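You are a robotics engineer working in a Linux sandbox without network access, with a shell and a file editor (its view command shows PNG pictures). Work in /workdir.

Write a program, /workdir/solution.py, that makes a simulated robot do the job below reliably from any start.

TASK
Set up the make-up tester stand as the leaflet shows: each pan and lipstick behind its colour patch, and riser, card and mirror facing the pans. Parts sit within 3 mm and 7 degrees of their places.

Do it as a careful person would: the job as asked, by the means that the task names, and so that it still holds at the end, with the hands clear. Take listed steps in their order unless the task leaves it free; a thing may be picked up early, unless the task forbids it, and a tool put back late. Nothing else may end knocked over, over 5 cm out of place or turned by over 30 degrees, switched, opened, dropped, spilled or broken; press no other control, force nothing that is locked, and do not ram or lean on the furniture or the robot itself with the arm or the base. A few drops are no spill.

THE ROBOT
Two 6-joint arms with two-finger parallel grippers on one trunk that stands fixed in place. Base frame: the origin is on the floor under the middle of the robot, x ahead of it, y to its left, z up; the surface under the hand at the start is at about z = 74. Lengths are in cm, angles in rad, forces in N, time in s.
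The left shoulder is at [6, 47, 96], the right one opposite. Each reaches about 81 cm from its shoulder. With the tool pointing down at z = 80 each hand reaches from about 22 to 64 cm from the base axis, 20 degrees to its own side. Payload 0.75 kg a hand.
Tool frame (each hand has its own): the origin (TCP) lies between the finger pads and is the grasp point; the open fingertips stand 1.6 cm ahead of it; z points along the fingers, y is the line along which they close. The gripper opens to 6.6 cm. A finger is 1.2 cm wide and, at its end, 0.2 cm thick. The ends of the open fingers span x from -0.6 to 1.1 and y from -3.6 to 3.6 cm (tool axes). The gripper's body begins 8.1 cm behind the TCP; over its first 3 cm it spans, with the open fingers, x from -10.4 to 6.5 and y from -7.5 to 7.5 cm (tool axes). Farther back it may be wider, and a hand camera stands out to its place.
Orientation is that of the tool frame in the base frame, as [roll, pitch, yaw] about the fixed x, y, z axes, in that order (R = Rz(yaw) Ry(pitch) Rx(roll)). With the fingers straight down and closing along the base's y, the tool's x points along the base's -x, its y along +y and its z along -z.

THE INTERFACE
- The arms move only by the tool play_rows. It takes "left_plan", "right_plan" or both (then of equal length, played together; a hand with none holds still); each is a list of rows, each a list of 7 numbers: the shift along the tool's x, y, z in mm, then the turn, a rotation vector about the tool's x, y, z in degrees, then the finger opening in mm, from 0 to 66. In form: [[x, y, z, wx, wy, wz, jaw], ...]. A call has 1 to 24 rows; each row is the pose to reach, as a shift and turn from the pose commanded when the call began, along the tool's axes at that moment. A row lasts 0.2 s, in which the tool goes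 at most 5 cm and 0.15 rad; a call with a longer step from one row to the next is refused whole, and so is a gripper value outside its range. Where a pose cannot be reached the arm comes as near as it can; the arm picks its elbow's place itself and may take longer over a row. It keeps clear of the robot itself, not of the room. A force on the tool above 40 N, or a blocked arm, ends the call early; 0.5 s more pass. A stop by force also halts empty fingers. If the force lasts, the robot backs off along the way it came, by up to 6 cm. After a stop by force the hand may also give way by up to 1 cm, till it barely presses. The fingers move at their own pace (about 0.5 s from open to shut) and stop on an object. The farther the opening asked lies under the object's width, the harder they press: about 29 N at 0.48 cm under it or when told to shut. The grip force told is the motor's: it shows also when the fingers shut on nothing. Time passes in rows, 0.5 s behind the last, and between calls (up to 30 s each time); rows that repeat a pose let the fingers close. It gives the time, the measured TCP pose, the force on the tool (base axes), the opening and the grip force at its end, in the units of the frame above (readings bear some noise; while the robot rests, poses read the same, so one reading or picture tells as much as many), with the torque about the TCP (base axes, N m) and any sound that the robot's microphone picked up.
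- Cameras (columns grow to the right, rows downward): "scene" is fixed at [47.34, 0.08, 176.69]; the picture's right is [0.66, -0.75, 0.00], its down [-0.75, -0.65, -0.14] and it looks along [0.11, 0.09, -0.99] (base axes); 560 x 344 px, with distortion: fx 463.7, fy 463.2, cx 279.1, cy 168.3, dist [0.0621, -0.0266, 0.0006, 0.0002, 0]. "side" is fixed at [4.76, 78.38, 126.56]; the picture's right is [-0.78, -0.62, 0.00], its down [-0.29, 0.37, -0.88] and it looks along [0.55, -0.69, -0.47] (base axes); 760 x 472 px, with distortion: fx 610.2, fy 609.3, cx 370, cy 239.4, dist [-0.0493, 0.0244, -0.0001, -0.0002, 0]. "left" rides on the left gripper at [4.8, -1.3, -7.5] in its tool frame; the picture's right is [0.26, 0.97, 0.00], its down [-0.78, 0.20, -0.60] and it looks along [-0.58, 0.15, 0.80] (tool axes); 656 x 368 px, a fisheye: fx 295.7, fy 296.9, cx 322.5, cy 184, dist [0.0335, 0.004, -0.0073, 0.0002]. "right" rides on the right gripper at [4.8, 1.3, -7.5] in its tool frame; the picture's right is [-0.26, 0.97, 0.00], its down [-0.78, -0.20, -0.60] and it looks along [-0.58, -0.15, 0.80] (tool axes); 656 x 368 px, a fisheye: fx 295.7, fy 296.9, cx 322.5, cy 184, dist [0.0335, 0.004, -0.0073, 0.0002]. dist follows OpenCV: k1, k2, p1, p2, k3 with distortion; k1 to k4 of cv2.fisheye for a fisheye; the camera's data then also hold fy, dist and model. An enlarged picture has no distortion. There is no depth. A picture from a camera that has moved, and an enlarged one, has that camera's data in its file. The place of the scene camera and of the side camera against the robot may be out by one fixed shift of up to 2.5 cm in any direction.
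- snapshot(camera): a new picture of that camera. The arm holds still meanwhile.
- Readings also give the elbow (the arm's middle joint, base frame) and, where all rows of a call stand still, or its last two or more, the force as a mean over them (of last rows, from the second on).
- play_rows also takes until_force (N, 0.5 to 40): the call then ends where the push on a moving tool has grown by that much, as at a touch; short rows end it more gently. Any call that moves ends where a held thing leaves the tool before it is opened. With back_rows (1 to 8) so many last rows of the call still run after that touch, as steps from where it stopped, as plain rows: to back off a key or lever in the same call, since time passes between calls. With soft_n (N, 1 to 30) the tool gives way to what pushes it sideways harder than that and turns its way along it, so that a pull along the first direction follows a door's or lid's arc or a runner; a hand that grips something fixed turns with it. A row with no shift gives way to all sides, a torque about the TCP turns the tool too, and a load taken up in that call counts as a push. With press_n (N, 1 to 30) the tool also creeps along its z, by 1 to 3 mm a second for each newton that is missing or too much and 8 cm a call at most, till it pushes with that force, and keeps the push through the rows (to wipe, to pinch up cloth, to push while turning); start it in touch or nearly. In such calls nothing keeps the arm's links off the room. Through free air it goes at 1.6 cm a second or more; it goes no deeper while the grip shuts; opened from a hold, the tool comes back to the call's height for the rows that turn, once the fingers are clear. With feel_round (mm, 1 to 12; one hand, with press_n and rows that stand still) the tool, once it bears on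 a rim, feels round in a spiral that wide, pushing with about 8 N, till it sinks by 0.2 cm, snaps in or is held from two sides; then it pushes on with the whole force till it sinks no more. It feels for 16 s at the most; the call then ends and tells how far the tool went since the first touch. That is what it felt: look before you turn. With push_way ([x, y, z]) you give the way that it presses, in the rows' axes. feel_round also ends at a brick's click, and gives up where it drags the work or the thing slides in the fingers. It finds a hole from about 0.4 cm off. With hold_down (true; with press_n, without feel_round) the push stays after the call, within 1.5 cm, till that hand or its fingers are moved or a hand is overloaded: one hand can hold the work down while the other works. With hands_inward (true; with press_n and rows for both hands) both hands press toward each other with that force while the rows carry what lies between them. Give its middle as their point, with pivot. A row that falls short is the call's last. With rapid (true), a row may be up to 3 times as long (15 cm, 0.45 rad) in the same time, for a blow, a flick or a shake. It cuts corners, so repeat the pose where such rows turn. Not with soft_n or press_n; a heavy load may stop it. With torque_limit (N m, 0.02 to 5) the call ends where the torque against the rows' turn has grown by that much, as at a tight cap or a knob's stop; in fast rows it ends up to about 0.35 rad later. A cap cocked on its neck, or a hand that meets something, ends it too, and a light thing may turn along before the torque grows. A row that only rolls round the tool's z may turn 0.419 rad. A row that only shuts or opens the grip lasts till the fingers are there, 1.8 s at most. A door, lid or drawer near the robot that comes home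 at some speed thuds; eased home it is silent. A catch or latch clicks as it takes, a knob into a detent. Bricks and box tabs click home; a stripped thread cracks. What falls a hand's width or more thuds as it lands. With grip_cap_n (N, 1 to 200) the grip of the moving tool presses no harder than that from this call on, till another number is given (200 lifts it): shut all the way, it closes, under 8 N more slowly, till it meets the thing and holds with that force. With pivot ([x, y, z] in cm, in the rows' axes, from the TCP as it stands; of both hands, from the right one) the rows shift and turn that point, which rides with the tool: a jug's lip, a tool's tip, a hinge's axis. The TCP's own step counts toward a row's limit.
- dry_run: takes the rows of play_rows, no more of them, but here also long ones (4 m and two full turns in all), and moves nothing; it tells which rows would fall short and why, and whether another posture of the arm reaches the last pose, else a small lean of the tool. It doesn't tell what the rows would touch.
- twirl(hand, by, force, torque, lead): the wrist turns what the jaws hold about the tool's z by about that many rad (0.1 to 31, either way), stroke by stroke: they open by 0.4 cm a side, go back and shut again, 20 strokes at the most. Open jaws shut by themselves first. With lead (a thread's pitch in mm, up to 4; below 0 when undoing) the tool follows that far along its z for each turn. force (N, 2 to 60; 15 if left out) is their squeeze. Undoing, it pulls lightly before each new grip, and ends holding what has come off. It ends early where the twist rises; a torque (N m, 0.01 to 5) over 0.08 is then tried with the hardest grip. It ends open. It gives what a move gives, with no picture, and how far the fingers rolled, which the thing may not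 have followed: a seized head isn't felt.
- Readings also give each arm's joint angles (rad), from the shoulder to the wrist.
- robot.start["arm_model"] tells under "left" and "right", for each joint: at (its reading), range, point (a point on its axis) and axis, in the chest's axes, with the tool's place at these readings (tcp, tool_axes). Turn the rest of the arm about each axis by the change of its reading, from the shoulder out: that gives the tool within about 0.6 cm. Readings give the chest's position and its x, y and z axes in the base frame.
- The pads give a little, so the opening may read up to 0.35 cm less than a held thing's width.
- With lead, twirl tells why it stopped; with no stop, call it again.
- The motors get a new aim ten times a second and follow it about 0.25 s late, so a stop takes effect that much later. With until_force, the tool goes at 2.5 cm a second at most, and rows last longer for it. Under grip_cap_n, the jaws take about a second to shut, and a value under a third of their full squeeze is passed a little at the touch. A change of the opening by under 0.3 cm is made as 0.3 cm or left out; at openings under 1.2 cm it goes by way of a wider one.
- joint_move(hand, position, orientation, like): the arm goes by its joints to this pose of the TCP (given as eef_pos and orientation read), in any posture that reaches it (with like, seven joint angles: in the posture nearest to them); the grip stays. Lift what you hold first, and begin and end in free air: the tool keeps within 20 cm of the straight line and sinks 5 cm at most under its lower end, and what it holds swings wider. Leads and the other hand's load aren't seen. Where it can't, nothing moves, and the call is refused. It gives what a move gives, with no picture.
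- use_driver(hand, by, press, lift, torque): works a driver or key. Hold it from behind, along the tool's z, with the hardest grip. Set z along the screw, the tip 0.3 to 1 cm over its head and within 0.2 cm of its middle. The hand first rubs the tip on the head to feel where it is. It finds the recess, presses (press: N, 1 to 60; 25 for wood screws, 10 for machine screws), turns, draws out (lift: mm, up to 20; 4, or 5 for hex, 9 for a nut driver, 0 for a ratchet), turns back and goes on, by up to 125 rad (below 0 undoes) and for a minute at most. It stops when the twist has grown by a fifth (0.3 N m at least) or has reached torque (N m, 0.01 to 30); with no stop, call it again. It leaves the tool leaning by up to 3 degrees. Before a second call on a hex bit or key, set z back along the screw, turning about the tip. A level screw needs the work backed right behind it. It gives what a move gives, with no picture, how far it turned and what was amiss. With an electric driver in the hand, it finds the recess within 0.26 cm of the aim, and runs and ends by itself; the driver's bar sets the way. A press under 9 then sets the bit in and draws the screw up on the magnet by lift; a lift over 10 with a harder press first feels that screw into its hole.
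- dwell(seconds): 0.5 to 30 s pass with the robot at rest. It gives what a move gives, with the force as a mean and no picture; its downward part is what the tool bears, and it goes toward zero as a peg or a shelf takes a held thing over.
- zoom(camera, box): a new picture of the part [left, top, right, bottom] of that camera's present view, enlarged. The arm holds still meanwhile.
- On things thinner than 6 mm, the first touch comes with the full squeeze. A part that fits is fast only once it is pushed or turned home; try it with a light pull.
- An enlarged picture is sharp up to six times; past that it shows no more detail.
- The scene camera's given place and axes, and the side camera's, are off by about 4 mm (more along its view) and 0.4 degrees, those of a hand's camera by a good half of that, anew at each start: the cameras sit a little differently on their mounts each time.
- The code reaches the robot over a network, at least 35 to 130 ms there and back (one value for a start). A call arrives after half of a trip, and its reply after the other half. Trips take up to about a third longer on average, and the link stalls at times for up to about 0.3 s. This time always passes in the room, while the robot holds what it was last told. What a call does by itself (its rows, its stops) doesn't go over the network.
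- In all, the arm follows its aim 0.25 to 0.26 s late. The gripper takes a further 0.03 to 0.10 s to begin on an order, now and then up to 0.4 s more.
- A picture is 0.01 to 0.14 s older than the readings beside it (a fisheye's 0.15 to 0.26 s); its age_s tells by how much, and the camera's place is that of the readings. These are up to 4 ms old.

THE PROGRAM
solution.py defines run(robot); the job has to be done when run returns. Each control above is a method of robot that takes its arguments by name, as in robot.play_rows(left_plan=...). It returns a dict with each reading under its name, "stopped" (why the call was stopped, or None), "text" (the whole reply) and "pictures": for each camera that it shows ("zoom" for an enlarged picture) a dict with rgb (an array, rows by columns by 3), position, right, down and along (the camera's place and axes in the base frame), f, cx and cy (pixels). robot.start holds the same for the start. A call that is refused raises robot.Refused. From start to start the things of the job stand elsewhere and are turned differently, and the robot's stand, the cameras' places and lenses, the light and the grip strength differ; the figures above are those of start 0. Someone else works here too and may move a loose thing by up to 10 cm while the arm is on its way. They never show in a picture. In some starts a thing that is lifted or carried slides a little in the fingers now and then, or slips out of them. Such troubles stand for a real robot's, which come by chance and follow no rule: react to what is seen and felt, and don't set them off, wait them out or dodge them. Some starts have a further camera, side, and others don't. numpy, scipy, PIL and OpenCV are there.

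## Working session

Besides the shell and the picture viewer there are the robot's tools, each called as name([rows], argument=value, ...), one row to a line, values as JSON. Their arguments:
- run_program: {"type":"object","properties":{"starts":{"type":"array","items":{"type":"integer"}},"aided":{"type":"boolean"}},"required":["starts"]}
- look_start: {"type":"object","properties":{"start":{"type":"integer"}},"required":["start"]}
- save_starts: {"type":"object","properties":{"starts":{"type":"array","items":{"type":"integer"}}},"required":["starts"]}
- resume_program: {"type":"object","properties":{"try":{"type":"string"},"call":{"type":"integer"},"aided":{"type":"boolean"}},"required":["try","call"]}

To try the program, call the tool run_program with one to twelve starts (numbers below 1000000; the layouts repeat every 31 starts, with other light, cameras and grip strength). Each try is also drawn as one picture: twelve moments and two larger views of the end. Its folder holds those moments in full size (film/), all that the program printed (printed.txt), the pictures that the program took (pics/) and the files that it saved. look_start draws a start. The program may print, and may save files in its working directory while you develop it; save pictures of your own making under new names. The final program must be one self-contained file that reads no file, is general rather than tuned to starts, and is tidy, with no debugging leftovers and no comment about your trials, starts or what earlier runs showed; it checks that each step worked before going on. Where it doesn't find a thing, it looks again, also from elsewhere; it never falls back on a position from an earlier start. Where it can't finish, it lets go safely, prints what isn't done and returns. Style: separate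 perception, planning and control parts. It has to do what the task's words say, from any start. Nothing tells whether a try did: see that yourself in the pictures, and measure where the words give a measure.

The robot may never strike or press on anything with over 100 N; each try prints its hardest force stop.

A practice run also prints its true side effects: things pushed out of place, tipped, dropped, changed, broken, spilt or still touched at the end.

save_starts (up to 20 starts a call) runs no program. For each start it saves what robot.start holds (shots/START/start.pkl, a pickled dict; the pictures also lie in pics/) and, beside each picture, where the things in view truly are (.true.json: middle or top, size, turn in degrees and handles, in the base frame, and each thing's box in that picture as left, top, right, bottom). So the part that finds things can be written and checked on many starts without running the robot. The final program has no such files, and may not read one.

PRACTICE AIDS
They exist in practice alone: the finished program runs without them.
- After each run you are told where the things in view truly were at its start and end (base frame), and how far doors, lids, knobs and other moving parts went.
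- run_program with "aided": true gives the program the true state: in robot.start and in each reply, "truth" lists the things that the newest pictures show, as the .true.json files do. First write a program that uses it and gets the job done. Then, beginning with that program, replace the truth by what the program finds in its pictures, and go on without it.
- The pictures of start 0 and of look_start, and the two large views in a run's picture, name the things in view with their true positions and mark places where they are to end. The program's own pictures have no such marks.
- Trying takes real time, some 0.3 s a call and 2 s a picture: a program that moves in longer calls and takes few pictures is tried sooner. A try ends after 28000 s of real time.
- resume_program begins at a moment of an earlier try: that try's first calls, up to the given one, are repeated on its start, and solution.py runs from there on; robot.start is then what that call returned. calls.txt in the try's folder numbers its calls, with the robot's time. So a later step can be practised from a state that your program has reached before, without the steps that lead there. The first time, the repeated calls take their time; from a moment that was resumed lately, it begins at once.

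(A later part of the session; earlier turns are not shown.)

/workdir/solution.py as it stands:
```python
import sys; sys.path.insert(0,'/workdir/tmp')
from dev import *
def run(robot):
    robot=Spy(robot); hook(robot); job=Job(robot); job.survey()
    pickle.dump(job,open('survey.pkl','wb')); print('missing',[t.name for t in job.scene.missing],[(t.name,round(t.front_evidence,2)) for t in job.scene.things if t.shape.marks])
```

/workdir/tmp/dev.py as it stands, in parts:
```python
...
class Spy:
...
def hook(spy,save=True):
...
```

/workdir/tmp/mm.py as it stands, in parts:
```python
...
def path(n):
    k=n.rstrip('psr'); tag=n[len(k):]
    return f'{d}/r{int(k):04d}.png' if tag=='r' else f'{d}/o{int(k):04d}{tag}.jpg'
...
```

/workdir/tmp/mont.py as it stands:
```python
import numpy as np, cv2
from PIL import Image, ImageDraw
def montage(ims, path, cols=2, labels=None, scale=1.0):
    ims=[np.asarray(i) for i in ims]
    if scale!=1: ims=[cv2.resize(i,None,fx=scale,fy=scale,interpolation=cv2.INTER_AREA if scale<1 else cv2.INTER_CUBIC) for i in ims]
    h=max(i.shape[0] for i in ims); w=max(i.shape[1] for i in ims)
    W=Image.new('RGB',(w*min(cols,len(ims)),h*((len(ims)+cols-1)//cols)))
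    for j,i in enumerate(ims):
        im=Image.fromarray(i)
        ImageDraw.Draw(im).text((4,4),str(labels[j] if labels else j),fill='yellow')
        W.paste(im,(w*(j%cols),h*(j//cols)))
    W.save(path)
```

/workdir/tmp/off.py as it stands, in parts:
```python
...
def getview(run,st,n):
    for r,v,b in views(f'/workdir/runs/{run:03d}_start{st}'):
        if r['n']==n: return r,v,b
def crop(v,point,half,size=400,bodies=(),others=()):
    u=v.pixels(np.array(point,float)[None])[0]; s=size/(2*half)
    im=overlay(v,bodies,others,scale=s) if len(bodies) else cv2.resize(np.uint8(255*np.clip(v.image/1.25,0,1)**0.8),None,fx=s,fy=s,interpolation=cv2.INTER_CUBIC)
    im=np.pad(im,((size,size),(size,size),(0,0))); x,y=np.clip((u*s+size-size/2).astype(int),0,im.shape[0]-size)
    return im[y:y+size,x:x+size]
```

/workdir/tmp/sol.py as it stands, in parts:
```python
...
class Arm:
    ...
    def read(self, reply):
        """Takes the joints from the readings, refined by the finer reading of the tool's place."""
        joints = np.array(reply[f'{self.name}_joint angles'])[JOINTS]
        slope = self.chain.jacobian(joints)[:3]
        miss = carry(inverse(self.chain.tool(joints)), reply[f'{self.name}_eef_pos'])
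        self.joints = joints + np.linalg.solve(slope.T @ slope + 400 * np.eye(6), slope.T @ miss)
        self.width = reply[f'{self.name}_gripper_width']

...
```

```bash
cd /workdir && cat src/p50_planning.py
```

```text
# ---------------------------------------------------------------------------
# Planning
# ---------------------------------------------------------------------------

STANDOFF, HOVER = 6.0, 2.0
GRASP_ROOM, RELEASE_ROOM = 2.0, 0.7
MEETING_AT = (40, 0, 99)
BLOCKED = 100.0


def room_bodies(scene, without=()):
    wall = [] if scene.leaflet.pose is None else [(WALL, scene.leaflet.pose)]
    return [TABLE, TRUNK, *wall, *scene.bodies(without)]


class Obstacles:
    """Bodies to keep clear of."""

    def __init__(self, bodies):
        self.bodies = bodies
        self.middles = np.array([carry(pose, shape.middle) for shape, pose in bodies])
        self.radii = np.array([shape.radius for shape, _ in bodies])

    def crowding(self, shape, pose, least, ample):
        """A cost for each body that comes nearer to the shape than ample; BLOCKED if nearer than least."""
        near = length(self.middles - carry(pose, shape.middle)) < self.radii + shape.radius + ample
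        gaps = np.array([gap_between(shape, pose, *self.bodies[index], ample) for index in np.flatnonzero(near)])
        return (((ample - gaps) / (ample - least)) ** 2 + BLOCKED * (gaps < least)).sum()

    def hand_cost(self, arm, tool, opening, finger_room=(0.02, 0.7)):
        return (self.crowding(finger_shape(round(opening, 1)), tool, *finger_room)
                + self.crowding(palm_shape(arm.chain.side), tool, 0.4, 2.5))

    def arm_cost(self, arm, joints, opening, finger_room=(0.02, 0.7)):
        forearm, tool = arm.calibration.frames(joints)
        return self.hand_cost(arm, tool, opening, finger_room) + self.crowding(FOREARM, forearm, 1, 3)


def strain(arm, tools):
    """A cost of coming near the joints' limits at these poses of the tool; BLOCKED if one is out of reach."""
    room = math.inf
    for tool in tools:
        room = min(room, arm.chain.room(arm.calibration.solve(tool)))
        if room < 0:
            return BLOCKED
    return 8 * max(0.35 - room, 0) ** 2


class Stop:
    """An arm picks a part up from a seat, or sets it down there."""

    def __init__(self, arm, grasp, seat, picking, obstacles):
        self.arm, self.grasp, self.seat, self.obstacles = arm, grasp, seat, obstacles
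        self.opening = min(grasp.width + (GRASP_ROOM if picking else RELEASE_ROOM), 6.6)
        entry, holding = (seat.pose @ grasp.entry, seat.turned(grasp.tipping)) if picking else (seat.pose @ grasp.pose, seat)
        self.tools = [entry, holding.raised(seat.depth + HOVER) @ grasp.pose, entry @ shifted(z=-STANDOFF)]
        self.strain = strain(arm, self.tools) + seat.slant / 4

    def cost(self):
        cost = self.strain
        for tool, opening, weight in zip(self.tools, (self.opening, self.grasp.width, self.opening), (1, 0.5, 0.5)):
            if cost < BLOCKED:
                crowding = self.obstacles.arm_cost(self.arm, self.arm.calibration.solve(tool), opening)
                cost += crowding if crowding >= BLOCKED else weight * crowding
        return cost


@dataclass
class Hold:
    """An arm holds the part already."""
    arm: object
    grasp: Grasp
    strain = cost = 0.0


def stops(hands, part, seat, picking, obstacles):
    """For each (arm, grasp) of hands that reaches the seat, its stops: one for each way in which the part may lie there."""
    seats = [seat.turned(turn) for turn in part.turns]
    if not picking:
        seats = [one.slanted(slant) for one in seats for slant in part.slants]
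    every = {hand: [Stop(*hand, one, picking, obstacles) for one in seats] for hand in hands}
    return {hand: near for hand, options in every.items() if (near := [stop for stop in options if stop.strain < BLOCKED])}


def cheapest(options, trials=60):
    """The cost and the steps of the cheapest of options, which lists (fixed cost, steps); BLOCKED and None if none is free."""
    best, best_cost = None, BLOCKED
    for bound, fixed, steps in sorted(((fixed + sum(step.strain for step in steps), fixed, steps)
                                       for fixed, steps in options), key=lambda entry: entry[0]):
        trials -= best is not None
        if bound >= best_cost or trials < 0:
            break
        cost = fixed
        for step in steps:
            cost += step.cost if cost < best_cost else 0
        if cost < best_cost:
            best, best_cost = steps, cost
    return best_cost, best


def direct_leg(picks, places, trials=60):
    """The best pick and place with the same arm and grasp."""
    return cheapest([(grasp.cost, (pick, place)) for arm, grasp in picks
                     for pick in picks[arm, grasp] for place in places.get((arm, grasp), ())], trials)


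def free_stops(options, count=50):
    """The best free stop of each arm and grasp, for the cheapest of them."""
    best = (cheapest([(0, (stop,)) for stop in some], 2)[1] for some in options.values())
    return sorted((steps[0] for steps in best if steps), key=lambda stop: stop.cost + stop.grasp.cost)[:count]


def free_spots(scene, obstacles, cost):
    """The places on the table with room for a part, the cheapest first."""
    table = ConvexHull(np.vstack(list(scene.trodden.values()))).equations
    spots = [spot for spot in np.mgrid[24:84:2.5, -36:60:2.5].reshape(2, -1).T if (table[:, :2] @ spot + table[:, 2]).max() < -1.5]
    return (spot for spot in sorted(spots, key=cost) if obstacles.crowding(SPOT, standing(*spot, 0), 0.1, 0.2) == 0)


def table_leg(scene, part, picks, places, obstacles):
    """The best pick and place that leave the part on the table where it can be taken straight to its place."""
    def remoteness(spot):
        return 0.1 * length(spot - part.pose[:2, 3]) + sum(
            min((max(length(spot - arm.chain.shoulder[:2]) - 50, 0) ** 2 / 20 for arm, _ in hands), default=0)
            for hands in (picks, places))

    best_cost, best = BLOCKED, None
    for count, spot in enumerate(itertools.islice(free_spots(scene, obstacles, remoteness), 12)):
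        for yaw in range(count * 20 % 45, part.period, 45):
            seat = Seat(None, standing(*spot, yaw))
            if obstacles.crowding(part.shape, seat.raised(0.6), 0.3, 0.5) == 0:
                first, leg = direct_leg(picks, stops(picks, part, seat, False, obstacles), 5)
                second = direct_leg(stops(places, part, seat, True, obstacles), places, 5)[0] if leg else 0
                if first + second < best_cost:
                    best_cost, best = first + second, leg
        if best_cost < 1.5 + 0.5 * count:
            break
    return best_cost, best


def shedding(scene, arm):
    """A pose of the tool in which its load, as it hangs now, just touches a free spot of the table; or None."""
    part, obstacles = arm.load, Obstacles(room_bodies(scene))
    x, y, _ = carry(part.pose, part.shape.middle)
    drop = TABLE_Z + 0.1 - carry(part.pose, part.shape.points)[:, 2].min()
    for spot in free_spots(scene, obstacles, lambda spot: length(spot - (x, y))):
        tool = shifted(*spot - (x, y), drop) @ arm.pose
        if strain(arm, [tool, shifted(z=HOVER) @ tool]) + obstacles.hand_cost(arm, tool, arm.grasp.width + RELEASE_ROOM) \
                + obstacles.crowding(part.shape, tool @ part.offset, 0.05, 0.1) < BLOCKED:
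            return tool
    return None


class Meeting:
    """The arm of one stop hands a part over to that of another, which takes it turned about its axis by turn."""
    strain = 0.0

    def __init__(self, give, take, turn, poses, strains):
        self.give, self.take, self.turn, self.poses, self.strains = give, take, turn, poses, strains
        self.pose = None

    def cost(self):
        give, take = self.give, self.take
        cost = 0
        for back in (0, STANDOFF / 2):
            for staying, moving, frame in ((give, take, self.turn), (take, give, inverse(self.turn))):
                hand = Obstacles([(shape, staying.grasp.pose)
                                  for shape in (finger_shape(round(staying.grasp.width, 1)), palm_shape(staying.arm.chain.side))])
                tool = frame @ moving.grasp.pose @ shifted(z=-back)
                cost += hand.hand_cost(moving.arm, tool, moving.grasp.width + GRASP_ROOM, (0.5, 2.5))
                if cost >= BLOCKED:
                    return cost
        costs = (self.strains(give.arm, give.grasp, 0) + self.strains(take.arm, take.grasp, round(yaw_of(self.turn)))
                 + [lean_of(pose) / 60 for pose in self.poses])
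        self.pose = self.poses[np.argmin(costs)]
        return cost / 2 + costs.min()


def passing_leg(part, picks, places):
    """The best pick by one arm, place by the other and meeting of the two."""
    poses = [standing(*MEETING_AT[:2], yaw, MEETING_AT[2]) @ turned('x', nod) @ turned('y', sway) @ shifted(*-part.shape.middle)
             for yaw in range(0, 360, 30) for nod in (-35, 0, 35) for sway in (-35, 0, 35)]

    @functools.cache
    def strains(arm, grasp, yaw):
        tools = [pose @ turned('z', yaw) @ grasp.pose for pose in poses]
        return np.array([strain(arm, [tool, tool @ shifted(z=-STANDOFF - 2)]) + 0.1 * abs(arm.calibration.solve(tool)[3])
                         for tool in tools])

    return cheapest([(sum(stop.grasp.cost + stop.cost - stop.strain for stop in (give, take)),
                      (give, take, Meeting(give, take, turn, poses, strains)))
                     for give, take in itertools.product(free_stops(picks), free_stops(places))
                     if give.arm is not take.arm for turn in part.turns[::2]], 150)


def plan(scene, part, arms):
    """The next steps for a part: a pick or a hold, a place, and maybe a meeting between them. None if there is no way."""
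    obstacles = Obstacles(room_bodies(scene, [part, *scene.load(part)]))
    hands = [(arm, grasp) for arm in arms for grasp in part.grasps if (arm, grasp) not in part.failed]
    if part.parent in arms:
        hand = (part.parent, Grasp(inverse(part.offset), part.parent.grasp.width, 0))
        picks = {hand: [Hold(*hand)]}
        hands += [hand] * ((part.parent, part.parent.grasp) not in part.failed)
    else:
        picks = stops(hands, part, part.seat, True, obstacles)
    cost, steps = direct_leg(picks, stops([hand for hand in hands if hand in picks], part, part.home, False, obstacles))
    if cost > 3.5:
        places = stops([(arm, grasp) for arm, grasp in hands if not grasp.lean], part, part.home, False, obstacles)
        other_cost, other = passing_leg(part, picks, places) if part.stand else table_leg(scene, part, picks, places, obstacles)
        if other_cost + 1.5 < cost:
            cost, steps = other_cost, other
    return cost, steps


def route(arm, goal, obstacles):
    """Postures that lead from where the arm is to the joints goal, raised and drawn back as far as is needed."""
    def aside(joints, rise, back):
        tool = arm.calibration.frames(joints)[1]
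        inward = unit((arm.chain.shoulder - tool[:3, 3]) * (1, 1, 0))
        return np.clip(arm.calibration.solve(shifted(*back * inward + (0, 0, rise)) @ tool), *arm.chain.limits.T)

    def cost_at(joints):
        cost = obstacles.arm_cost(arm, joints, arm.width if arm.load else max(arm.width, arm.jaw), (0.1, 1.5))
        if arm.load:
            cost += obstacles.crowding(arm.load.shape, arm.calibration.frames(joints)[1] @ arm.load.offset, 0.2, 1.8)
        return cost

    best, best_cost = None, math.inf
    for rise, back in sorted(itertools.product((0, 3, 6, 10, 15, 21), (0, 5, 11)), key=sum):
        corners = [arm.joints, aside(arm.joints, rise, back), aside(goal, rise, back), goal] if rise + back else [arm.joints, goal]
        cost = 0.04 * (rise + back)
        for joints in (start + share * (end - start) for start, end in zip(corners, corners[1:])
                       for share in np.linspace(0, 1, int(arm.chain.travel(start, end) / 2.5) + 2)[1:]):
            cost += max(cost_at(joints) - 0.2, 0) if cost < best_cost else 0
        if cost < best_cost:
            best, best_cost = corners[1:], cost
    return best


def viewing(arm, target, distance, slant):
    """The tool's pose from which its camera sees the target, looking down at it by slant from the plumb line."""
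    ahead = np.subtract(target, arm.chain.shoulder)
    sight = turned('z', math.degrees(math.atan2(ahead[1], ahead[0]))) @ turned('y', 180 - slant)
    return shifted(*target) @ sight @ shifted(z=-distance) @ turned('y', 12) @ shifted(*-arm.mount[:3, 3])
```

```bash
cd /workdir && cat build.py && python3 build.py && cat > tmp/full.py <<'EOF'
import sys; sys.path.insert(0,'/workdir/tmp')
from dev import *
import traceback
def run(robot):
    out=sys.stdout; sys.stdout=open('log.txt','w',buffering=1); t0=time.time()
    robot=Spy(robot); hook(robot)
    try: sol.run(robot)
    except Exception: traceback.print_exc(file=sys.stdout)
    sys.stdout.close(); sys.stdout=out
    L=open('log.txt').read().splitlines()
    print(f'{robot.n} calls {time.time()-t0:.0f}s;',' | '.join([l.strip()[:90] for l in L if l.startswith('Trouble')][:8]+L[-1:]))
EOF
cp tmp/full.py solution.py; cat tmp/mm.py; cat tmp/ed.py
```

```text
import glob,sys
src=''.join(open(f).read() for f in sorted(glob.glob('/workdir/src/p*.py')))
open(sys.argv[1] if len(sys.argv)>1 else '/workdir/tmp/sol.py','w').write(src.rstrip()+'\n')
import sys,glob
sys.path.insert(0,'/workdir/tmp')
from mont import *
d=glob.glob('/workdir/runs/%03d_start%s'%(int(sys.argv[1]),sys.argv[2]))[0]
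ns=sys.argv[3:]
def path(n):
    k=n.rstrip('psr'); tag=n[len(k):]
    return f'{d}/r{int(k):04d}.png' if tag=='r' else f'{d}/o{int(k):04d}{tag}.jpg'
ims=[np.asarray(Image.open(path(n)).convert('RGB')) for n in ns]
montage(ims,'/workdir/tmp/m.png',cols=3 if len(ns)!=4 else 2,labels=ns,scale=0.7 if len(ns)>2 else 1)
def sub(f,a,b,n=1):
    f=f if '/' in f else __import__('glob').glob(f'/workdir/src/{f}*.py')[0]
    s=open(f).read(); assert s.count(a)>=1,(f,a); open(f,'w').write(s.replace(a,b) if n==0 else s.replace(a,b,n))
```

run_program(starts=[0])

```text
start 0: the program ran to its end; ended at 1463 s after 744 calls; force stops 0; side effects: none; picture: runs/017_start0/film.png
truly, at the start (base frame, cm): white tester base middle [54.0, 14.5, 76.1], turned -94.0 degrees; black lipstick riser middle [39.1, 9.6, 75.4], turned -94.0 degrees; blue eyeshadow pan middle [39.6, 33.1, 74.7], turned -70.0 degrees; grey eyeshadow pan middle [40.9, 28.2, 74.7], turned -74.0 degrees; brown eyeshadow pan middle [48.6, 30.8, 74.7], turned -81.0 degrees; pink eyeshadow pan middle [42.0, 39.2, 74.7], turned -69.0 degrees; orange eyeshadow pan middle [55.6, 31.0, 74.7], turned 11.0 degrees; green eyeshadow pan middle [55.1, 38.6, 74.7], turned 54.0 degrees; gold eyeshadow pan middle [61.3, 30.4, 74.7], turned 174.0 degrees; purple eyeshadow pan middle [65.0, 41.6, 74.7], turned -102.0 degrees; orange tester lipstick middle [38.9, -7.3, 77.7], turned -117.0 degrees; purple tester lipstick middle [39.6, -1.2, 77.7], turned -62.0 degrees; red tester lipstick middle [42.9, -7.1, 77.7], turned -68.0 degrees; pink tester lipstick middle [47.6, -10.5, 77.7], turned -108.0 degrees; big blusher brush middle [54.4, -10.2, 80.9], turned -72.0 degrees; slim eyeshadow brush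 middle [55.8, -14.5, 80.7], turned -72.0 degrees
truly, at the end (base frame, cm): white tester base middle [54.0, 14.5, 76.1], turned -94.0 degrees; black lipstick riser middle [57.7, 17.6, 77.0], turned -94.0 degrees; blue eyeshadow pan middle [39.6, 33.1, 74.7], turned -70.0 degrees; grey eyeshadow pan middle [49.1, 24.3, 75.8], turned -4.0 degrees; brown eyeshadow pan middle [48.2, 12.3, 75.8], turned -4.0 degrees; pink eyeshadow pan middle [53.6, 24.0, 75.8], turned 87.0 degrees; orange eyeshadow pan middle [48.5, 16.3, 75.8], turned -94.0 degrees; green eyeshadow pan middle [52.7, 12.0, 75.8], turned -5.0 degrees; gold eyeshadow pan middle [48.8, 20.3, 75.8], turned 86.0 degrees; purple eyeshadow pan middle [53.3, 20.0, 75.8], turned -94.0 degrees; orange tester lipstick middle [57.6, 15.6, 80.6], turned -94.0 degrees; purple tester lipstick middle [57.3, 11.7, 80.6], turned -5.0 degrees; red tester lipstick middle [58.1, 23.6, 80.6], turned -4.0 degrees; pink tester lipstick middle [57.9, 19.7, 80.6], turned -4.0 degrees; big blusher brush middle [48.7, 8.0, 82.1], turned -23.0 degrees; slim eyeshadow brush middle [51.1, 4.4, 81.9], turned -22.0 degrees
744 calls 1544s; Trouble: the blue pan is not where it was. | Trouble: the blue pan is not where it was. | Trouble: the blue pan is not where it was. | Trouble: the blue pan is not where it was. | Trouble: the blue pan is not where it was. | Trouble: the blue pan is not where it was. | Trouble: the blue pan is not where it was. | Trouble: the blue pan is not where it was. | Not in place: blue pan.
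```

View /workdir/runs/017_start0/film.png

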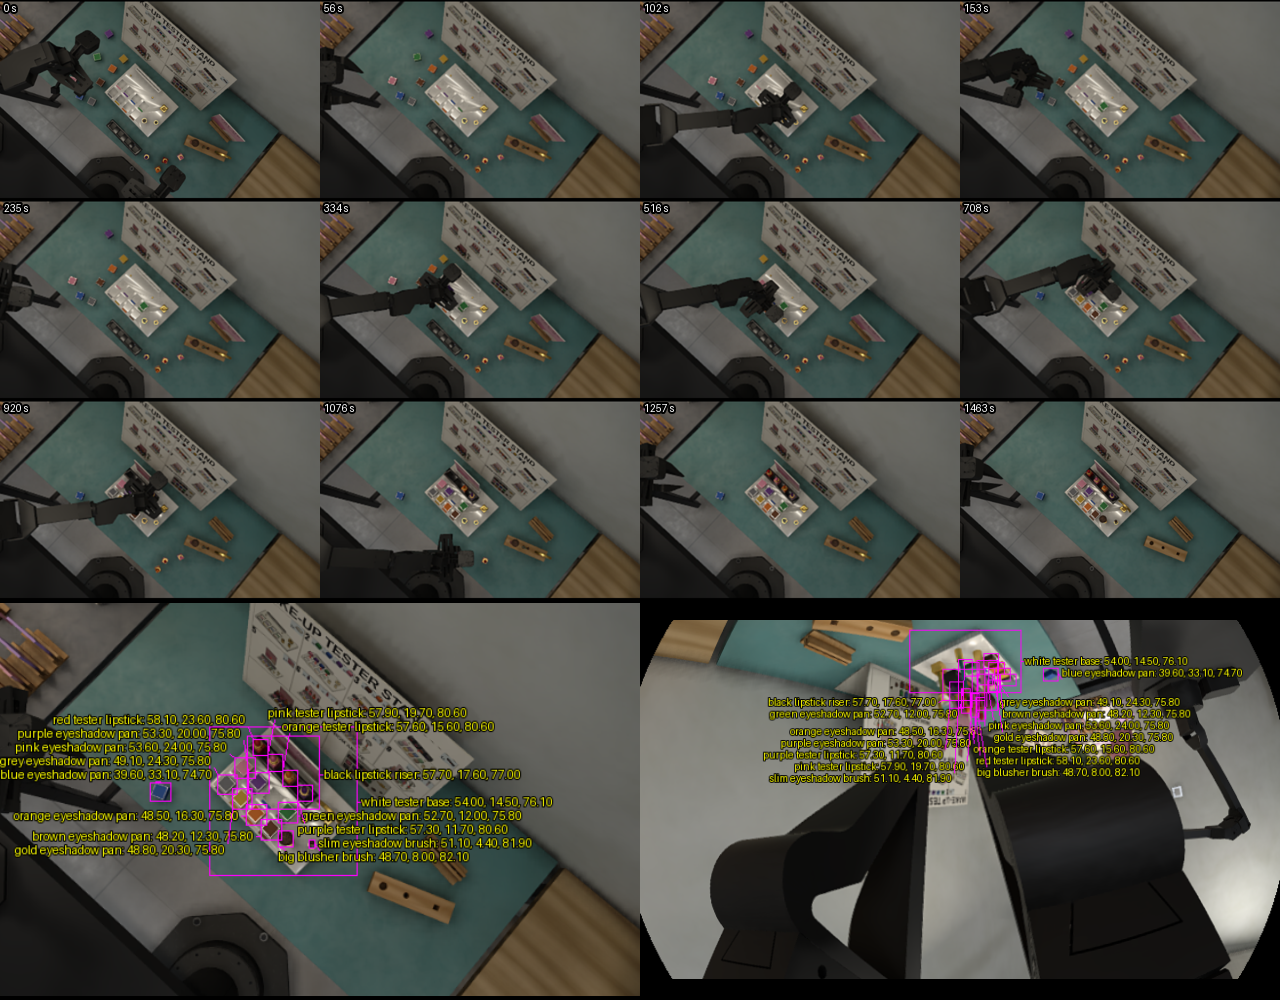

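```bash
cd /workdir && wc runs/017_start0/log.txt && grep -v "^  look" runs/017_start0/log.txt | cut -c1-150 | head -230
```

```text
  602  4869 31541 runs/017_start0/log.txt
  found 9 greenP(54.2,39.9,55) purpleP(64.0,43.2,-10) orangeP(55.0,32.4,13) goldP(60.7,31.9,-4) riser(39.2,10.3,88) purpleL(40.1,-0.6,27) orangeL(39.6
  found 13 blueP(38.9,33.9,23) pinkP(41.0,40.1,24) brownP(48.0,32.0,11) greyP(40.4,29.0,18) 3.3s
  found 16  2.2s
  found 19 holder(57.2,-14.1,-70) foot(66.8,-14.2,-95) roseL(48.5,-9.4,-15) 4.7s
== green pan call 19
green pan cost 0.88 [('left', 15, 0.0), ('left', 15, 0.0)] 2 0
  part [30] 0.69/0.91/134 [ 0.05 -0.01 -0.05] [-0.   2.7  0.7]
  part [32, 33] 0.58/0.85/221 [-0.08 -0.05  0.07] [-2.   0.5 -0.7]
   miss [-0.09 -0.1   0.87] [-1.8  0.8 -0.8]
  part [37, 38] 0.55/0.84/210 [0. 0. 0.] [-0.6 -0.6  1.8]
   miss [-0.11  0.02  0.63] [-0.8 -0.4  2. ]
  part [42, 43] 0.60/0.84/221 [ 0.03  0.02 -0.03] [ 0.5  0.1 -0.6]
   miss [-0.04  0.03  0.84] [ 0.5  0.1 -0.8]
   sunk [-0.03 -0.01  0.1 ]
  part [45] 0.65/0.94/79 [-0.  0. -0.] [ 0.5  0.3 -0.3]
   seen [-0.02 -0.01  0.13] 0.5
  part [48] 0.96/0.93/80 [0.   0.01 0.04] [-0.1  1.8 -0.8]
   left [0.   0.01 0.04] [-0.1  1.8 -0.8] 0.96 0.93
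== blue pan call 48
blue pan cost 0.86 [('left', 15, 0.0), ('left', 15, 0.0)] 2 0
  found 51  0.2s
Trouble: the blue pan is not where it was.
  found 54 blueP(39.0,33.8,23) 0.2s
blue pan cost 0.86 [('left', 15, 0.0), ('left', 15, 0.0)] 2 0
  found 59  0.2s
Trouble: the blue pan is not where it was.
  found 64 blueP(39.0,33.8,23) 0.2s
blue pan cost 0.86 [('left', 15, 0.0), ('left', 15, 0.0)] 2 0
  found 69  0.2s
Trouble: the blue pan is not where it was.
  found 74 blueP(39.0,33.8,23) 0.2s
blue pan cost 0.86 [('left', 15, 0.0), ('left', 15, 0.0)] 2 0
  found 79  0.1s
Trouble: the blue pan is not where it was.
  found 84 blueP(39.0,33.8,23) 0.2s
blue pan cost 0.87 [('left', 15, 0.0), ('left', 15, 0.0)] 2 0
  found 89  0.1s
Trouble: the blue pan is not where it was.
  found 94 blueP(39.0,33.8,23) 0.1s
blue pan cost 0.87 [('left', 15, 0.0), ('left', 15, 0.0)] 2 0
  found 99  0.2s
Trouble: the blue pan is not where it was.
  found 104 blueP(39.0,33.9,23) 0.2s
blue pan cost 0.86 [('left', 15, 0.0), ('left', 15, 0.0)] 2 0
  found 109  0.2s
Trouble: the blue pan is not where it was.
  found 114 blueP(39.0,33.8,23) 0.2s
blue pan cost 0.87 [('left', 15, 0.0), ('left', 15, 0.0)] 2 0
  found 119  0.1s
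Trouble: the blue pan is not where it was.
== purple pan call 121
  found 124 blueP(39.0,33.8,23) 0.3s
purple pan cost 1.02 [('left', 20, 0.0), ('left', 20, 0.0)] 2 0
  part [133] 0.71/0.88/134 [ 0.06  0.   -0.03] [0.1 2.2 0.2]
  part [137, 138] 0.52/0.86/249 [-0.2  -0.09  0.15] [ 0.   1.  -0.3]
   miss [-0.35 -0.06  0.89] [ 0.1  1.1 -0.3]
  part [142, 143] 0.60/0.88/227 [ 0.18  0.04 -0.11] [-1.9 -1.1 -0.9]
   miss [0.17 0.13 0.75] [-1.6 -1.3 -0.9]
  part [147, 148] 0.65/0.89/223 [-0.02  0.01  0.01] [0.3 0.1 0.2]
   miss [0.03 0.04 0.9 ] [0.4 0.3 0.5]
   sunk [ 0.06 -0.03  0.09]
  part [150] 0.73/0.90/78 [-0.01  0.01 -0.01] [ 0.3  0.6 -0. ]
   seen [ 0.03 -0.03  0.11] 0.5
  part [153] 0.96/0.96/80 [-0.01 -0.01  0.06] [ 0.1  0.2 -0. ]
   left [-0.01 -0.01  0.06] [ 0.1  0.2 -0. ] 0.96 0.96
== pink pan call 153
pink pan cost 0.75 [('left', 15, 0.0), ('left', 15, 0.0)] 2 0
  part [164] 0.68/0.80/104 [0.01 0.   0.04] [-0.2  1.3  0. ]
  part [168, 169] 0.56/0.76/236 [-0.04  0.    0.05] [ 0.5 -1.3 -1.4]
   miss [-0.08  0.05  0.87] [ 0.6 -1.4 -1.4]
  part [173, 174] 0.58/0.81/216 [-0.01 -0.01  0.01] [-0.   0.1  0.6]
   miss [-0.01  0.06  0.81] [0.  0.1 0.6]
   sunk [-0.03  0.06  0.06]
  part [176] 0.33/0.74/79 [ 0.02 -0.    0.01] [-0.  -1.1  0.1]
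   seen [-0.01  0.04  0.07] 0.1
  part [179] 0.91/0.97/80 [-0.01  0.02  0.07] [-0.7  0.1  0.4]
   left [-0.01  0.02  0.07] [-0.7  0.1  0.4] 0.91 0.97
== brown pan call 179
brown pan cost 0.74 [('left', 15, 0.0), ('left', 15, 0.0)] 2 0
  part [188] 0.73/0.94/107 [ 0.18  0.05 -0.09] [-0.  -1.5 -0.1]
  part [192, 193] 0.56/0.91/214 [-0.09 -0.04  0.11] [-0.1  0.4  0.1]
   miss [-0.14 -0.01  0.91] [-0.   0.4  0. ]
  part [197, 198] 0.40/0.89/213 [-0.06 -0.02  0.  ] [-0.   0.8 -0.2]
   miss [-0.11 -0.01  0.78] [ 0.1  0.2 -0.1]
  part [202, 203] 0.58/0.90/210 [-0.03 -0.01  0.05] [-0.2  2.   0. ]
   miss [-0.05 -0.05  0.89] [-0.3  2.2  0.1]
  part [207, 208] 0.52/0.90/212 [-0.   -0.03 -0.01] [-2.   1.  -0.6]
   miss [-0.05 -0.03  0.81] [-2.1  1.1 -0.5]
   sunk [ 0.03 -0.03  0.15]
  part [210] 0.59/0.90/66 [ 0.2   0.12 -0.23] [ 0.2 -0.3 -0.1]
   seen [ 0.26  0.09 -0.1 ] 0.6
  part [213] 0.95/0.89/81 [ 0.02 -0.01  0.02] [0.2 2.4 0.3]
   left [ 0.02 -0.01  0.02] [0.2 2.4 0.3] 0.95 0.89
== orange pan call 213
orange pan cost 0.74 [('left', 15, 0.0), ('left', 15, 0.0)] 2 0
  part [224] 0.51/0.61/134 [-0.13  0.01  0.1 ] [0.1 2.6 0.2]
  part [226, 227] 0.52/0.51/227 [ 0.04  0.   -0.04] [ 0.6 -2.4 -1.6]
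   miss [ 0.   -0.04  0.77] [ 0.3 -2.1 -1.7]
  part [231, 232] 0.58/0.49/265 [-0.01  0.01  0.06] [-0.  -0.5  1.1]
   miss [0.   0.1  0.94] [ 0.1 -0.7  1.1]
  part [236, 237] 0.59/0.54/264 [-0.01  0.01  0.01] [-0.  -0.2  0.9]
   miss [0.03 0.09 0.9 ] [ 0.2 -0.2  0.9]
  part [240, 241] 0.60/0.56/255 [-0.   -0.03 -0.04] [-0.2  0.2 -0.7]
   miss [-0.04 -0.01  0.88] [-0.2  0.2 -0.7]
   sunk [-0.01 -0.01  0.06]
  part [243] 0.44/0.53/108 [-0.13 -0.05  0.14] [-0.5  0.2  2.5]
   seen [-0.   -0.02  0.07] 0.1
  part [246] 0.78/0.80/78 [ 0.23  0.06 -0.24] [-1.1 -0.6  0.1]
   left [ 0.23  0.06 -0.24] [-1.1 -0.6  0.1] 0.78 0.80
== gold pan call 246
gold pan cost 0.97 [('left', 20, 0.0), ('left', 20, 0.0)] 2 0
  part [256] 0.63/0.81/134 [ 0.05  0.   -0.26] [0.1 1.9 0.1]
  part [260, 261] 0.62/0.66/228 [-0.05 -0.07  0.07] [-1.8 -1.4 -1.1]
   miss [ 0.06 -0.05  1.  ] [-1.7 -1.2 -1.2]
  part [265, 266] 0.55/0.68/236 [-0.04  0.    0.02] [ 0.5 -0.1  0.2]
   miss [-0.05  0.04  0.92] [ 0.6 -0.3  0.1]
   sunk [0.03 0.04 0.32]
  part [272, 273] 0.62/0.73/265 [ 0.01  0.07 -0.02] [ 1.8 -0.4  1.1]
   miss [-0.    0.13  0.96] [ 1.6 -0.5  1.1]
  part [276, 277] 0.68/0.70/265 [ 0.   -0.03  0.01] [-0.4  0.2  0.7]
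   miss [-0.02 -0.05  0.92] [-0.1  0.3  0.6]
   sunk [0.08 0.11 0.37]
  part [283, 284] 0.61/0.66/212 [-0.   -0.03 -0.04] [-1.5  0.7 -1.2]
   miss [-0.03 -0.02  0.85] [-1.4  0.7 -1.4]
  part [288, 289] 0.63/0.67/217 [-0.01  0.02  0.02] [0.4 0.2 0.7]
   miss [-0.   -0.02  0.85] [0.5 0.1 0.6]
   sunk [-0.11  0.08  0.08]
  part [291] 0.61/0.77/79 [ 0.01 -0.01  0.  ] [ 0.2 -0.6 -0.3]
   seen [-0.07  0.04  0.07] 0.8
  part [294] 0.61/0.89/77 [ 0.23  0.08 -0.21] [-1.1 -0.9 -0.3]
   left [ 0.23  0.08 -0.21] [-1.1 -0.9 -0.3] 0.61 0.89
== grey pan call 294
grey pan cost 0.74 [('left', 15, 0.0), ('left', 15, 0.0)] 2 0
  part [303] 0.72/1.00/134 [-0.15 -0.01  0.07] [ 0.1  2.6 -0. ]
  part [305, 306] 0.54/1.00/225 [-0.01 -0.01  0.  ] [-0.1 -2.9 -0.3]
   miss [0.01 0.   0.83] [ 0.2 -2.6 -0.5]
  part [310, 311] 0.52/1.00/215 [ 0.02 -0.    0.04] [-2.5  1.3 -0. ]
   miss [0.05 0.03 0.87] [-2.4  1.2  0.3]
  part [313, 314] 0.55/1.00/225 [-0.05 -0.01  0.  ] [ 0.7 -1.   0.4]
   miss [-0.07  0.    0.9 ] [ 0.7 -0.9  0.6]
  part [318, 319] 0.61/0.99/223 [0.07 0.03 0.03] [ 0.5 -0.1  0.6]
   miss [0.23 0.13 1.08] [ 0.5 -0.4  0.3]
   sunk [0.07 0.12 0.37]
  part [323, 324] 0.53/1.00/205 [-0.04 -0.02 -0.08] [ 0.7 -0.4 -0.4]
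   miss [-0.02 -0.08  0.77] [ 0.8 -0.3 -0.5]
  part [327, 328] 0.49/1.00/250 [-0.03  0.01  0.04] [ 0.4  0.  -0. ]
   miss [-0.04  0.01  0.86] [0.4 0.1 0.1]
   sunk [-0.01  0.07  0.3 ]
  part [330] 0.64/1.00/80 [ 0.21  0.11 -0.2 ] [ 0.2  1.6 -0.1]
   seen [0.22 0.17 0.12] 1.5
  part [333] 0.65/0.99/107 [-0.02 -0.04  0.11] [ 0.2  1.3 -0.3]
   left [-0.02 -0.04  0.11] [ 0.2  1.3 -0.3] 0.65 0.99
== riser call 333
riser cost 0.96 [('left', 10, 0.0), ('left', 10, 0.0)] 2 0
  part [342] 0.93/0.95/123 [ 0.14  0.   -0.06] [-0.2  0.4  0. ]
  part [346, 347] 0.71/0.96/347 [-0.27 -0.04  0.06] [-0.8 -0.1 -0.1]
   miss [-0.24 -0.06  0.99] [-0.6 -0.3  0. ]
  part [350, 351] 0.71/0.96/341 [ 0.01 -0.01  0.03] [-0.2  0.   0. ]
   miss [0.03 0.   1.19] [ 0.  -0.  -0.2]
   sunk [-0.09  0.01  0.  ]
  part [353] 0.98/0.96/122 [ 0.19  0.01 -0.06] [0.  0.1 0.1]
   seen [ 0.11 -0.03 -0.07] 0.1
  part [356] 0.79/0.93/156 [ 0.   -0.06  0.  ] [-0.  -0.   0.1]
   left [ 0.   -0.06  0.  ] [-0.  -0.   0.1] 0.79 0.93
== card call 356
card cost 2.75 [('right', 60, 0.0), ('left', 30, 0.0)] 3 0
  part [368] 0.65/0.65/40 [-0.06 -0.01  0.02] [-0.1  0.2 -0. ]
  part [371] 0.39/0.96/61 [-0.44 -0.31 -0.41] [-0.  -5.5  0.7]
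Trouble: the card is not where it was.
card cost 0.95 [('right', 60, 0.0), ('left', 45, 0.0)] 3 0
  part [373] 0.74/0.66/43 [-0.03 -0.    0.  ] [-0.  0. -0.]
  part [376] 1.00/0.63/92 [-0.01  0.08  0.05] [ 0.3 -0.1  0.2]
  part [378] 0.58/0.64/81 [-0.03 -0.    0.04] [-0.2  0.1  0.1]
  part [385] 0.47/0.66/57 [ 0.07 -0.04  0.01] [-0.1 -0.2  0.5]
  part [389, 390] 0.73/0.81/393 [ 0.02 -0.01 -0.39] [ 0.4 -0.8 -0.3]
   miss [ 0.09 -0.04  1.36] [ 0.4 -0.8 -0.4]
  part [394, 395] 0.61/0.84/472 [ 0.1  -0.06 -0.07] [-0.3 -0.6 -0.1]
   miss [ 0.02 -0.08  1.47] [-0.4 -0.3 -0.1]
  part [399, 400] 0.53/0.83/463 [-0.07  0.06  0.6 ] [0.3 0.6 0. ]
   miss [-0.06  0.04  2.24] [0.2 0.4 0.1]
  part [404, 405] 0.67/0.81/326 [-0.02  0.05 -0.53] [ 0.2 -0.   0.1]
   miss [-0.12  0.09  1.2 ] [0.3 0.2 0.2]
   sunk [0.02 0.21 1.24]
  part [411, 412] 0.58/0.81/461 [-0.52  0.19 -0.  ] [1.  2.8 0.1]
   miss [-0.55  0.18  1.7 ] [ 1.1  2.8 -0.1]
  part [416, 417] 0.61/0.85/477 [ 0.6  -0.25  0.07] [-1.3 -2.9 -0.4]
   miss [ 0.63 -0.28  1.71] [-1.5 -3.2 -0.1]
  part [421, 422] 0.64/0.84/469 [-0.12  0.03 -0.  ] [0.2 0.5 0.1]
   miss [-0.16  0.21  1.95] [0.5 0.6 0.1]
  part [426, 427] 0.55/0.83/464 [-0.04 -0.02  0.31] [-0.1 -0.   0. ]
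   miss [-0.11  0.2   2.08] [ 0.1 -0.   0.4]
   sunk [-0.15  0.09  1.02]
   sunk [-0.06  0.35  0.36]
  part [430] 0.48/0.65/58 [ 0.25 -0.04 -0.01] [-0.2 -1.5 -0.1]
   seen [0.18 0.3  0.37] 2.3
  part [433] 0.85/0.56/59 [-0.01  0.05  0.11] [-0.8  0.3 -0.2]
   left [-0.01  0.05  0.11] [-0.8  0.3 -0.2] 0.85 0.56
== purple lipstick call 433
purple lipstick cost 0.17 [('left', 25, 0.0), ('left', 25, 0.0)] 2 0
  part [444] 0.53/0.60/174 [0.04 0.   0.03] [ 0.  -1.1  0.3]
  part [448, 449] 0.61/0.71/253 [-0.04  0.04  0.05] [ 0.4 -0.4  2.2]
   miss [-0.18  0.12  1.56] [ 0.5 -0.1  2.1]
  part [453, 454] 0.62/0.73/253 [ 0.01  0.02 -0.  ] [ 0.3 -0.  -0. ]
   miss [-0.02  0.05  1.76] [ 0.3 -0.1 -0.2]
   sunk [ 0.19 -0.09  1.34]
  part [458, 459] 0.57/0.72/253 [-0.02  0.   -0.01] [ 0.   0.2 -0. ]
   miss [ 0.   -0.01  1.72] [0.  0.2 0.1]
   sunk [ 0.17 -0.01  1.31]
  part [465, 466] 0.58/0.72/252 [ 0.01 -0.03 -0.  ] [-0.4  0.1 -0.9]
   miss [ 0.05 -0.06  1.81] [-0.4 -0.1 -0.7]
  part [470, 471] 0.58/0.71/254 [ 0.03  0.03 -0.02] [ 0.3 -0.1  0.1]
   miss [-0.03  0.01  1.81] [0.3 0.1 0.2]
   sunk [ 0.08 -0.07  1.31]
  part [477, 478] 0.53/0.70/254 [-0.05 -0.01  0.01] [-0.1  0.4  0.1]
   miss [ 0.08 -0.03  1.96] [-0.2  0.2  0.1]
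  part [481, 482] 0.59/0.73/254 [0.04 0.01 0.01] [ 0.2 -0.5  0.1]
   miss [ 0.07 -0.03  1.79] [ 0.  -0.5  0.1]
  part [484, 485] 0.59/0.71/253 [ 0.01  0.   -0.01] [-0. -0.  0.]
   miss [-0.04  0.    1.73] [ 0.2 -0.1  0. ]
   sunk [ 0.   -0.01  0.96]
   sunk [ 0.05 -0.01  0.02]
  part [488] 0.43/0.66/150 [ 0.03 -0.   -0.01] [-0.1 -0.1 -0.1]
   seen [ 0.04 -0.05  0.01] 0.3
  part [491] 0.73/0.79/180 [-0.05 -0.    0.06] [-0.1 -0.8 -0.5]
   left [-0.05 -0.    0.06] [-0.1 -0.8 -0.5] 0.73 0.79
== orange lipstick call 491
orange lipstick cost 0.5 [('left', 35, 0.0), ('left', 35, 0.0)] 2 0
  part [502] 0.58/0.69/170 [-0.01  0.02  0.04] [ 0.2 -1.1 -0.1]
  part [506, 507] 0.46/0.60/255 [0.04 0.02 0.  ] [ 0.1 -0.4  0. ]
   miss [0.07 0.05 1.75] [ 0.  -0.4  0.1]
```

```bash
cd /workdir && grep -v "^  look" runs/017_start0/log.txt | cut -c1-130 | tail -n +231 | grep -v "^  part" ; sed -n '/== blue/,+8p' runs/017_start0/log.txt; python3 tmp/mm.py 17 0 51 54
```

```text
   miss [ 0.05 -0.01  1.85] [-0.2 -0.1  0.5]
   sunk [0.09 0.06 0.84]
   sunk [ 0.04  0.08 -0.05]
   seen [ 0.03  0.04 -0.01] 0.3
   left [-0.03 -0.01  0.01] [ 0.3 -0.9 -0. ] 0.58 0.69
== rose lipstick call 517
rose lipstick cost 0.63 [('right', 20, 0.0), ('right', 20, 0.0)] 2 0
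   miss [0.07 0.01 0.28] [ 0.   0.1 -0.2]
   sunk [0.29 0.09 0.14]
   seen [0.2  0.05 0.08] 0.4
rose lipstick cost 0.2 [('left', 25, 0.0), ('left', 25, 0.0)] 2 0
   miss [-0.09  0.16  1.63] [0.2 0.3 0.1]
   miss [ 0.1  -0.08  1.89] [-0.2 -0.1  0.1]
   miss [ 0.11 -0.17  1.93] [-0.1 -0.2 -0.4]
   miss [-0.02  0.01  1.67] [ 0.3 -1.2 -0.1]
   sunk [ 0.13 -0.    1.26]
   miss [0.1  0.1  1.73] [ 0.2 -0.2 -0.2]
   miss [ 0.16 -0.05  1.89] [ 0.  -0.2 -0.1]
   miss [-0.1  -0.02  1.79] [-0.1  0.5  0.1]
   miss [0.12 0.03 1.82] [ 0.1 -0.4 -0.1]
   sunk [0.16 0.02 1.24]
   miss [ 0.05 -0.    1.81] [-0.2  0.3 -0. ]
   sunk [ 0.13 -0.03  1.27]
   miss [-0.05  0.05  1.6 ] [ 0.2 -0.2 -0.1]
   miss [-0.1   0.06  1.63] [ 0.2  0.1 -0. ]
   miss [-0.02 -0.08  1.72] [-0.3  0.5  0.1]
   miss [-0.06 -0.02  1.75] [-0.2  0.   0.1]
   sunk [-0.   -0.01  0.88]
   sunk [ 0.1  -0.02  0.01]
   seen [ 0.08 -0.03  0.01] 0.3
   left [0. 0. 0.] [0. 0. 0.] 0.45 0.70
== red lipstick call 619
red lipstick cost 0.54 [('left', 30, 0.0), ('left', 30, 0.0)] 2 0
   miss [0.06 0.01 1.74] [ 0.3 -0.2  0. ]
   sunk [0.2  0.04 1.18]
   sunk [0.09 0.03 0.02]
   seen [-0.26 -0.03  0.02] 4.2
   left [-0.03 -0.04  0.  ] [ 0.3 -1.  -0.6] 0.57 0.49
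== mirror call 641
mirror cost 3.45 [('right', 45, 0.0), ('left', 63, 0.0)] 3 0
   miss [-0.09 -0.32  2.17] [-0.6  0.1 -1.5]
   miss [ 0.04 -0.15  2.17] [-0.2 -0.1 -0.6]
   miss [-0.03  0.06  2.37] [0.1 0.1 0. ]
   sunk [-0.01  0.06  1.53]
   sunk [0.02 0.15 0.27]
   seen [ 0.07 -0.14  0.32] 2.0
   left [-0.02  0.01  0.22] [-0.5  0.2  2.9] 0.76 0.79
== big brush call 688
big brush cost 0.37 [('right', 42, 0.0), ('right', 42, 0.0)] 2 0
   miss [-0.14  0.03  3.02] [0.3 1.8 0. ]
   miss [0.02 0.04 2.95] [ 0.2 -0.  -0.1]
   sunk [ 0.15 -0.03  2.41]
   miss [-0.03 -0.03  2.8 ] [ 0.1  0.3 -0.1]
   sunk [ 0.11 -0.08  2.03]
   sunk [ 0.14 -0.    0.08]
   seen [ 0.32 -0.17  0.05] 3.4
   left [-0.01 -0.05  0.08] [-0.4 -1.1 -0.4] 0.85 0.99
== slim brush call 721
slim brush cost 0.2 [('right', 42, 0.0), ('right', 42, 0.0)] 2 0
   miss [0.05 0.03 2.96] [-0.1 -0.1 -0. ]
   sunk [0.04 0.02 2.34]
   sunk [0.11 0.   0.12]
   seen [ 0.48 -0.07 -0.38] 0.3
   left [-0.    0.01  0.1 ] [-0.4 -1.7  0.2] 0.91 0.89
Not in place: blue pan.
== blue pan call 48
blue pan cost 0.86 [('left', 15, 0.0), ('left', 15, 0.0)] 2 0
  look 51 l 0.10cm 0.3d blueP:0.4/0.8/134 0.1s
  found 51  0.2s
Trouble: the blue pan is not where it was.
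  look 54 l 0.15cm 0.0d base:0.5/0.8/380 1.1s
  found 54 blueP(39.0,33.8,23) 0.2s
blue pan cost 0.86 [('left', 15, 0.0), ('left', 15, 0.0)] 2 0
  look 57 l 0.14cm 0.2d  0.3s
```

View /workdir/tmp/m.png

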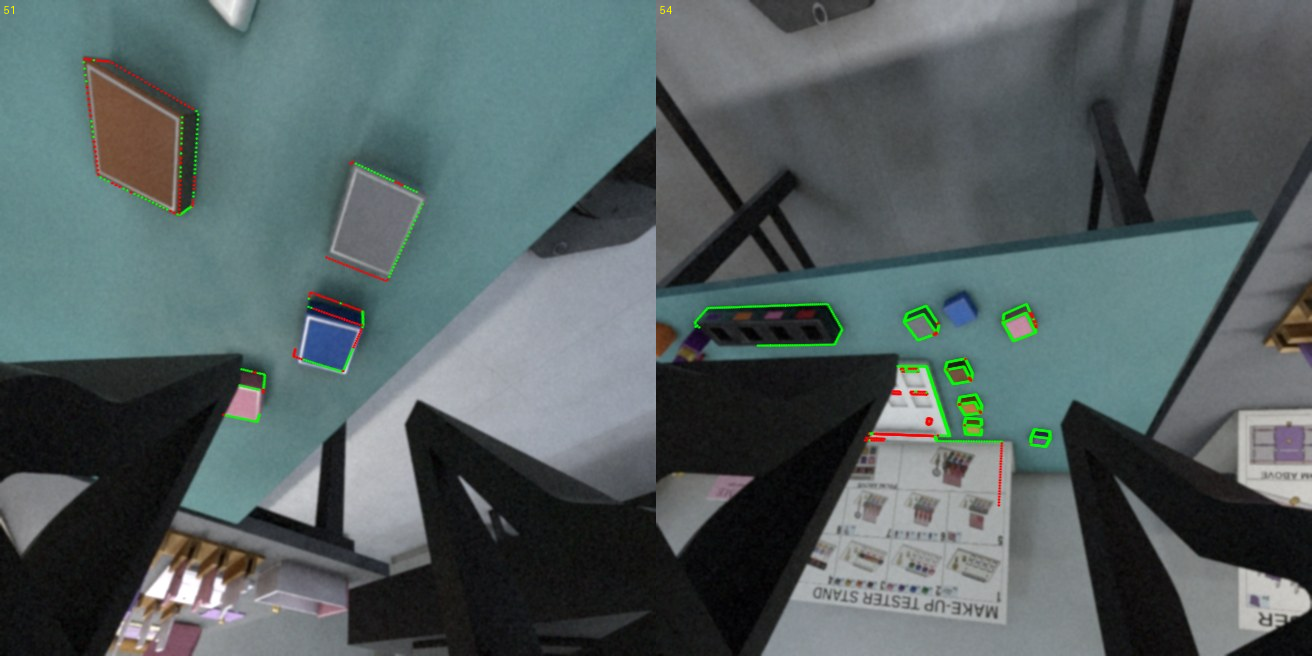

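```bash
cd /workdir && cat tmp/off.py && cat > tmp/t.py <<'EOF'
import sys; sys.path.insert(0,'/workdir/tmp')
from off import *
from mont import *
v=getview(17,0,51)
print(v.image[345,292:312].round(2).tolist())
print(v.image[235,332:346].round(2).tolist())
def cr(n,x0,y0,s): return np.asarray(Image.open(f'/workdir/runs/017_start0/r{n:04d}.png').crop((x0,y0,x0+s,y0+s)).resize((420,420),Image.LANCZOS))
montage([cr(51,270,270,120),cr(137,220,270,200),cr(138,200,200,260),cr(448,200,220,260),cr(449,180,180,300),cr(491,160,160,330)],'/workdir/tmp/m.png',cols=3,labels=list('abcdef'),scale=1)
EOF
python3 tmp/t.py
```

```text
from dev import *
def views(d):
    "yield (n, View with final pose, riders world bodies, look record)"
    cams=dict(load(d+'/cams.pkl'))
    for r in load(d+'/looks.pkl'):
        if 'cam' not in r: continue
        p=dict(cams[r['n']]); p['rgb']=np.asarray(Image.open(f"{d}/r{r['n']:04d}.png"))
        v=sol.View(p); v.pose=r['cam']; v.n=r['n']
        side=-1 if r['arm']=='left' else 1
        yield r,v,[(palm_shape(side),r['riders'][1]),(finger_shape(round(r['width'],1)),r['riders'][2])]
def getview(run,st,n):
    for r,v,b in views(f'/workdir/runs/{run:03d}_start{st}'):
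        if r['n']==n: return r,v,b
def crop(v,point,half,size=400,bodies=(),others=()):
    u=v.pixels(np.array(point,float)[None])[0]; s=size/(2*half)
    im=overlay(v,bodies,others,scale=s) if len(bodies) else cv2.resize(np.uint8(255*np.clip(v.image/1.25,0,1)**0.8),None,fx=s,fy=s,interpolation=cv2.INTER_CUBIC)
    im=np.pad(im,((size,size),(size,size),(0,0))); x,y=np.clip((u*s+size-size/2).astype(int),0,im.shape[0]-size)
    return im[y:y+size,x:x+size]Traceback (most recent call last):
  File "/workdir/tmp/t.py", line 5, in <module>
    print(v.image[345,292:312].round(2).tolist())
          ^^^^^^^
AttributeError: 'tuple' object has no attribute 'image'
```

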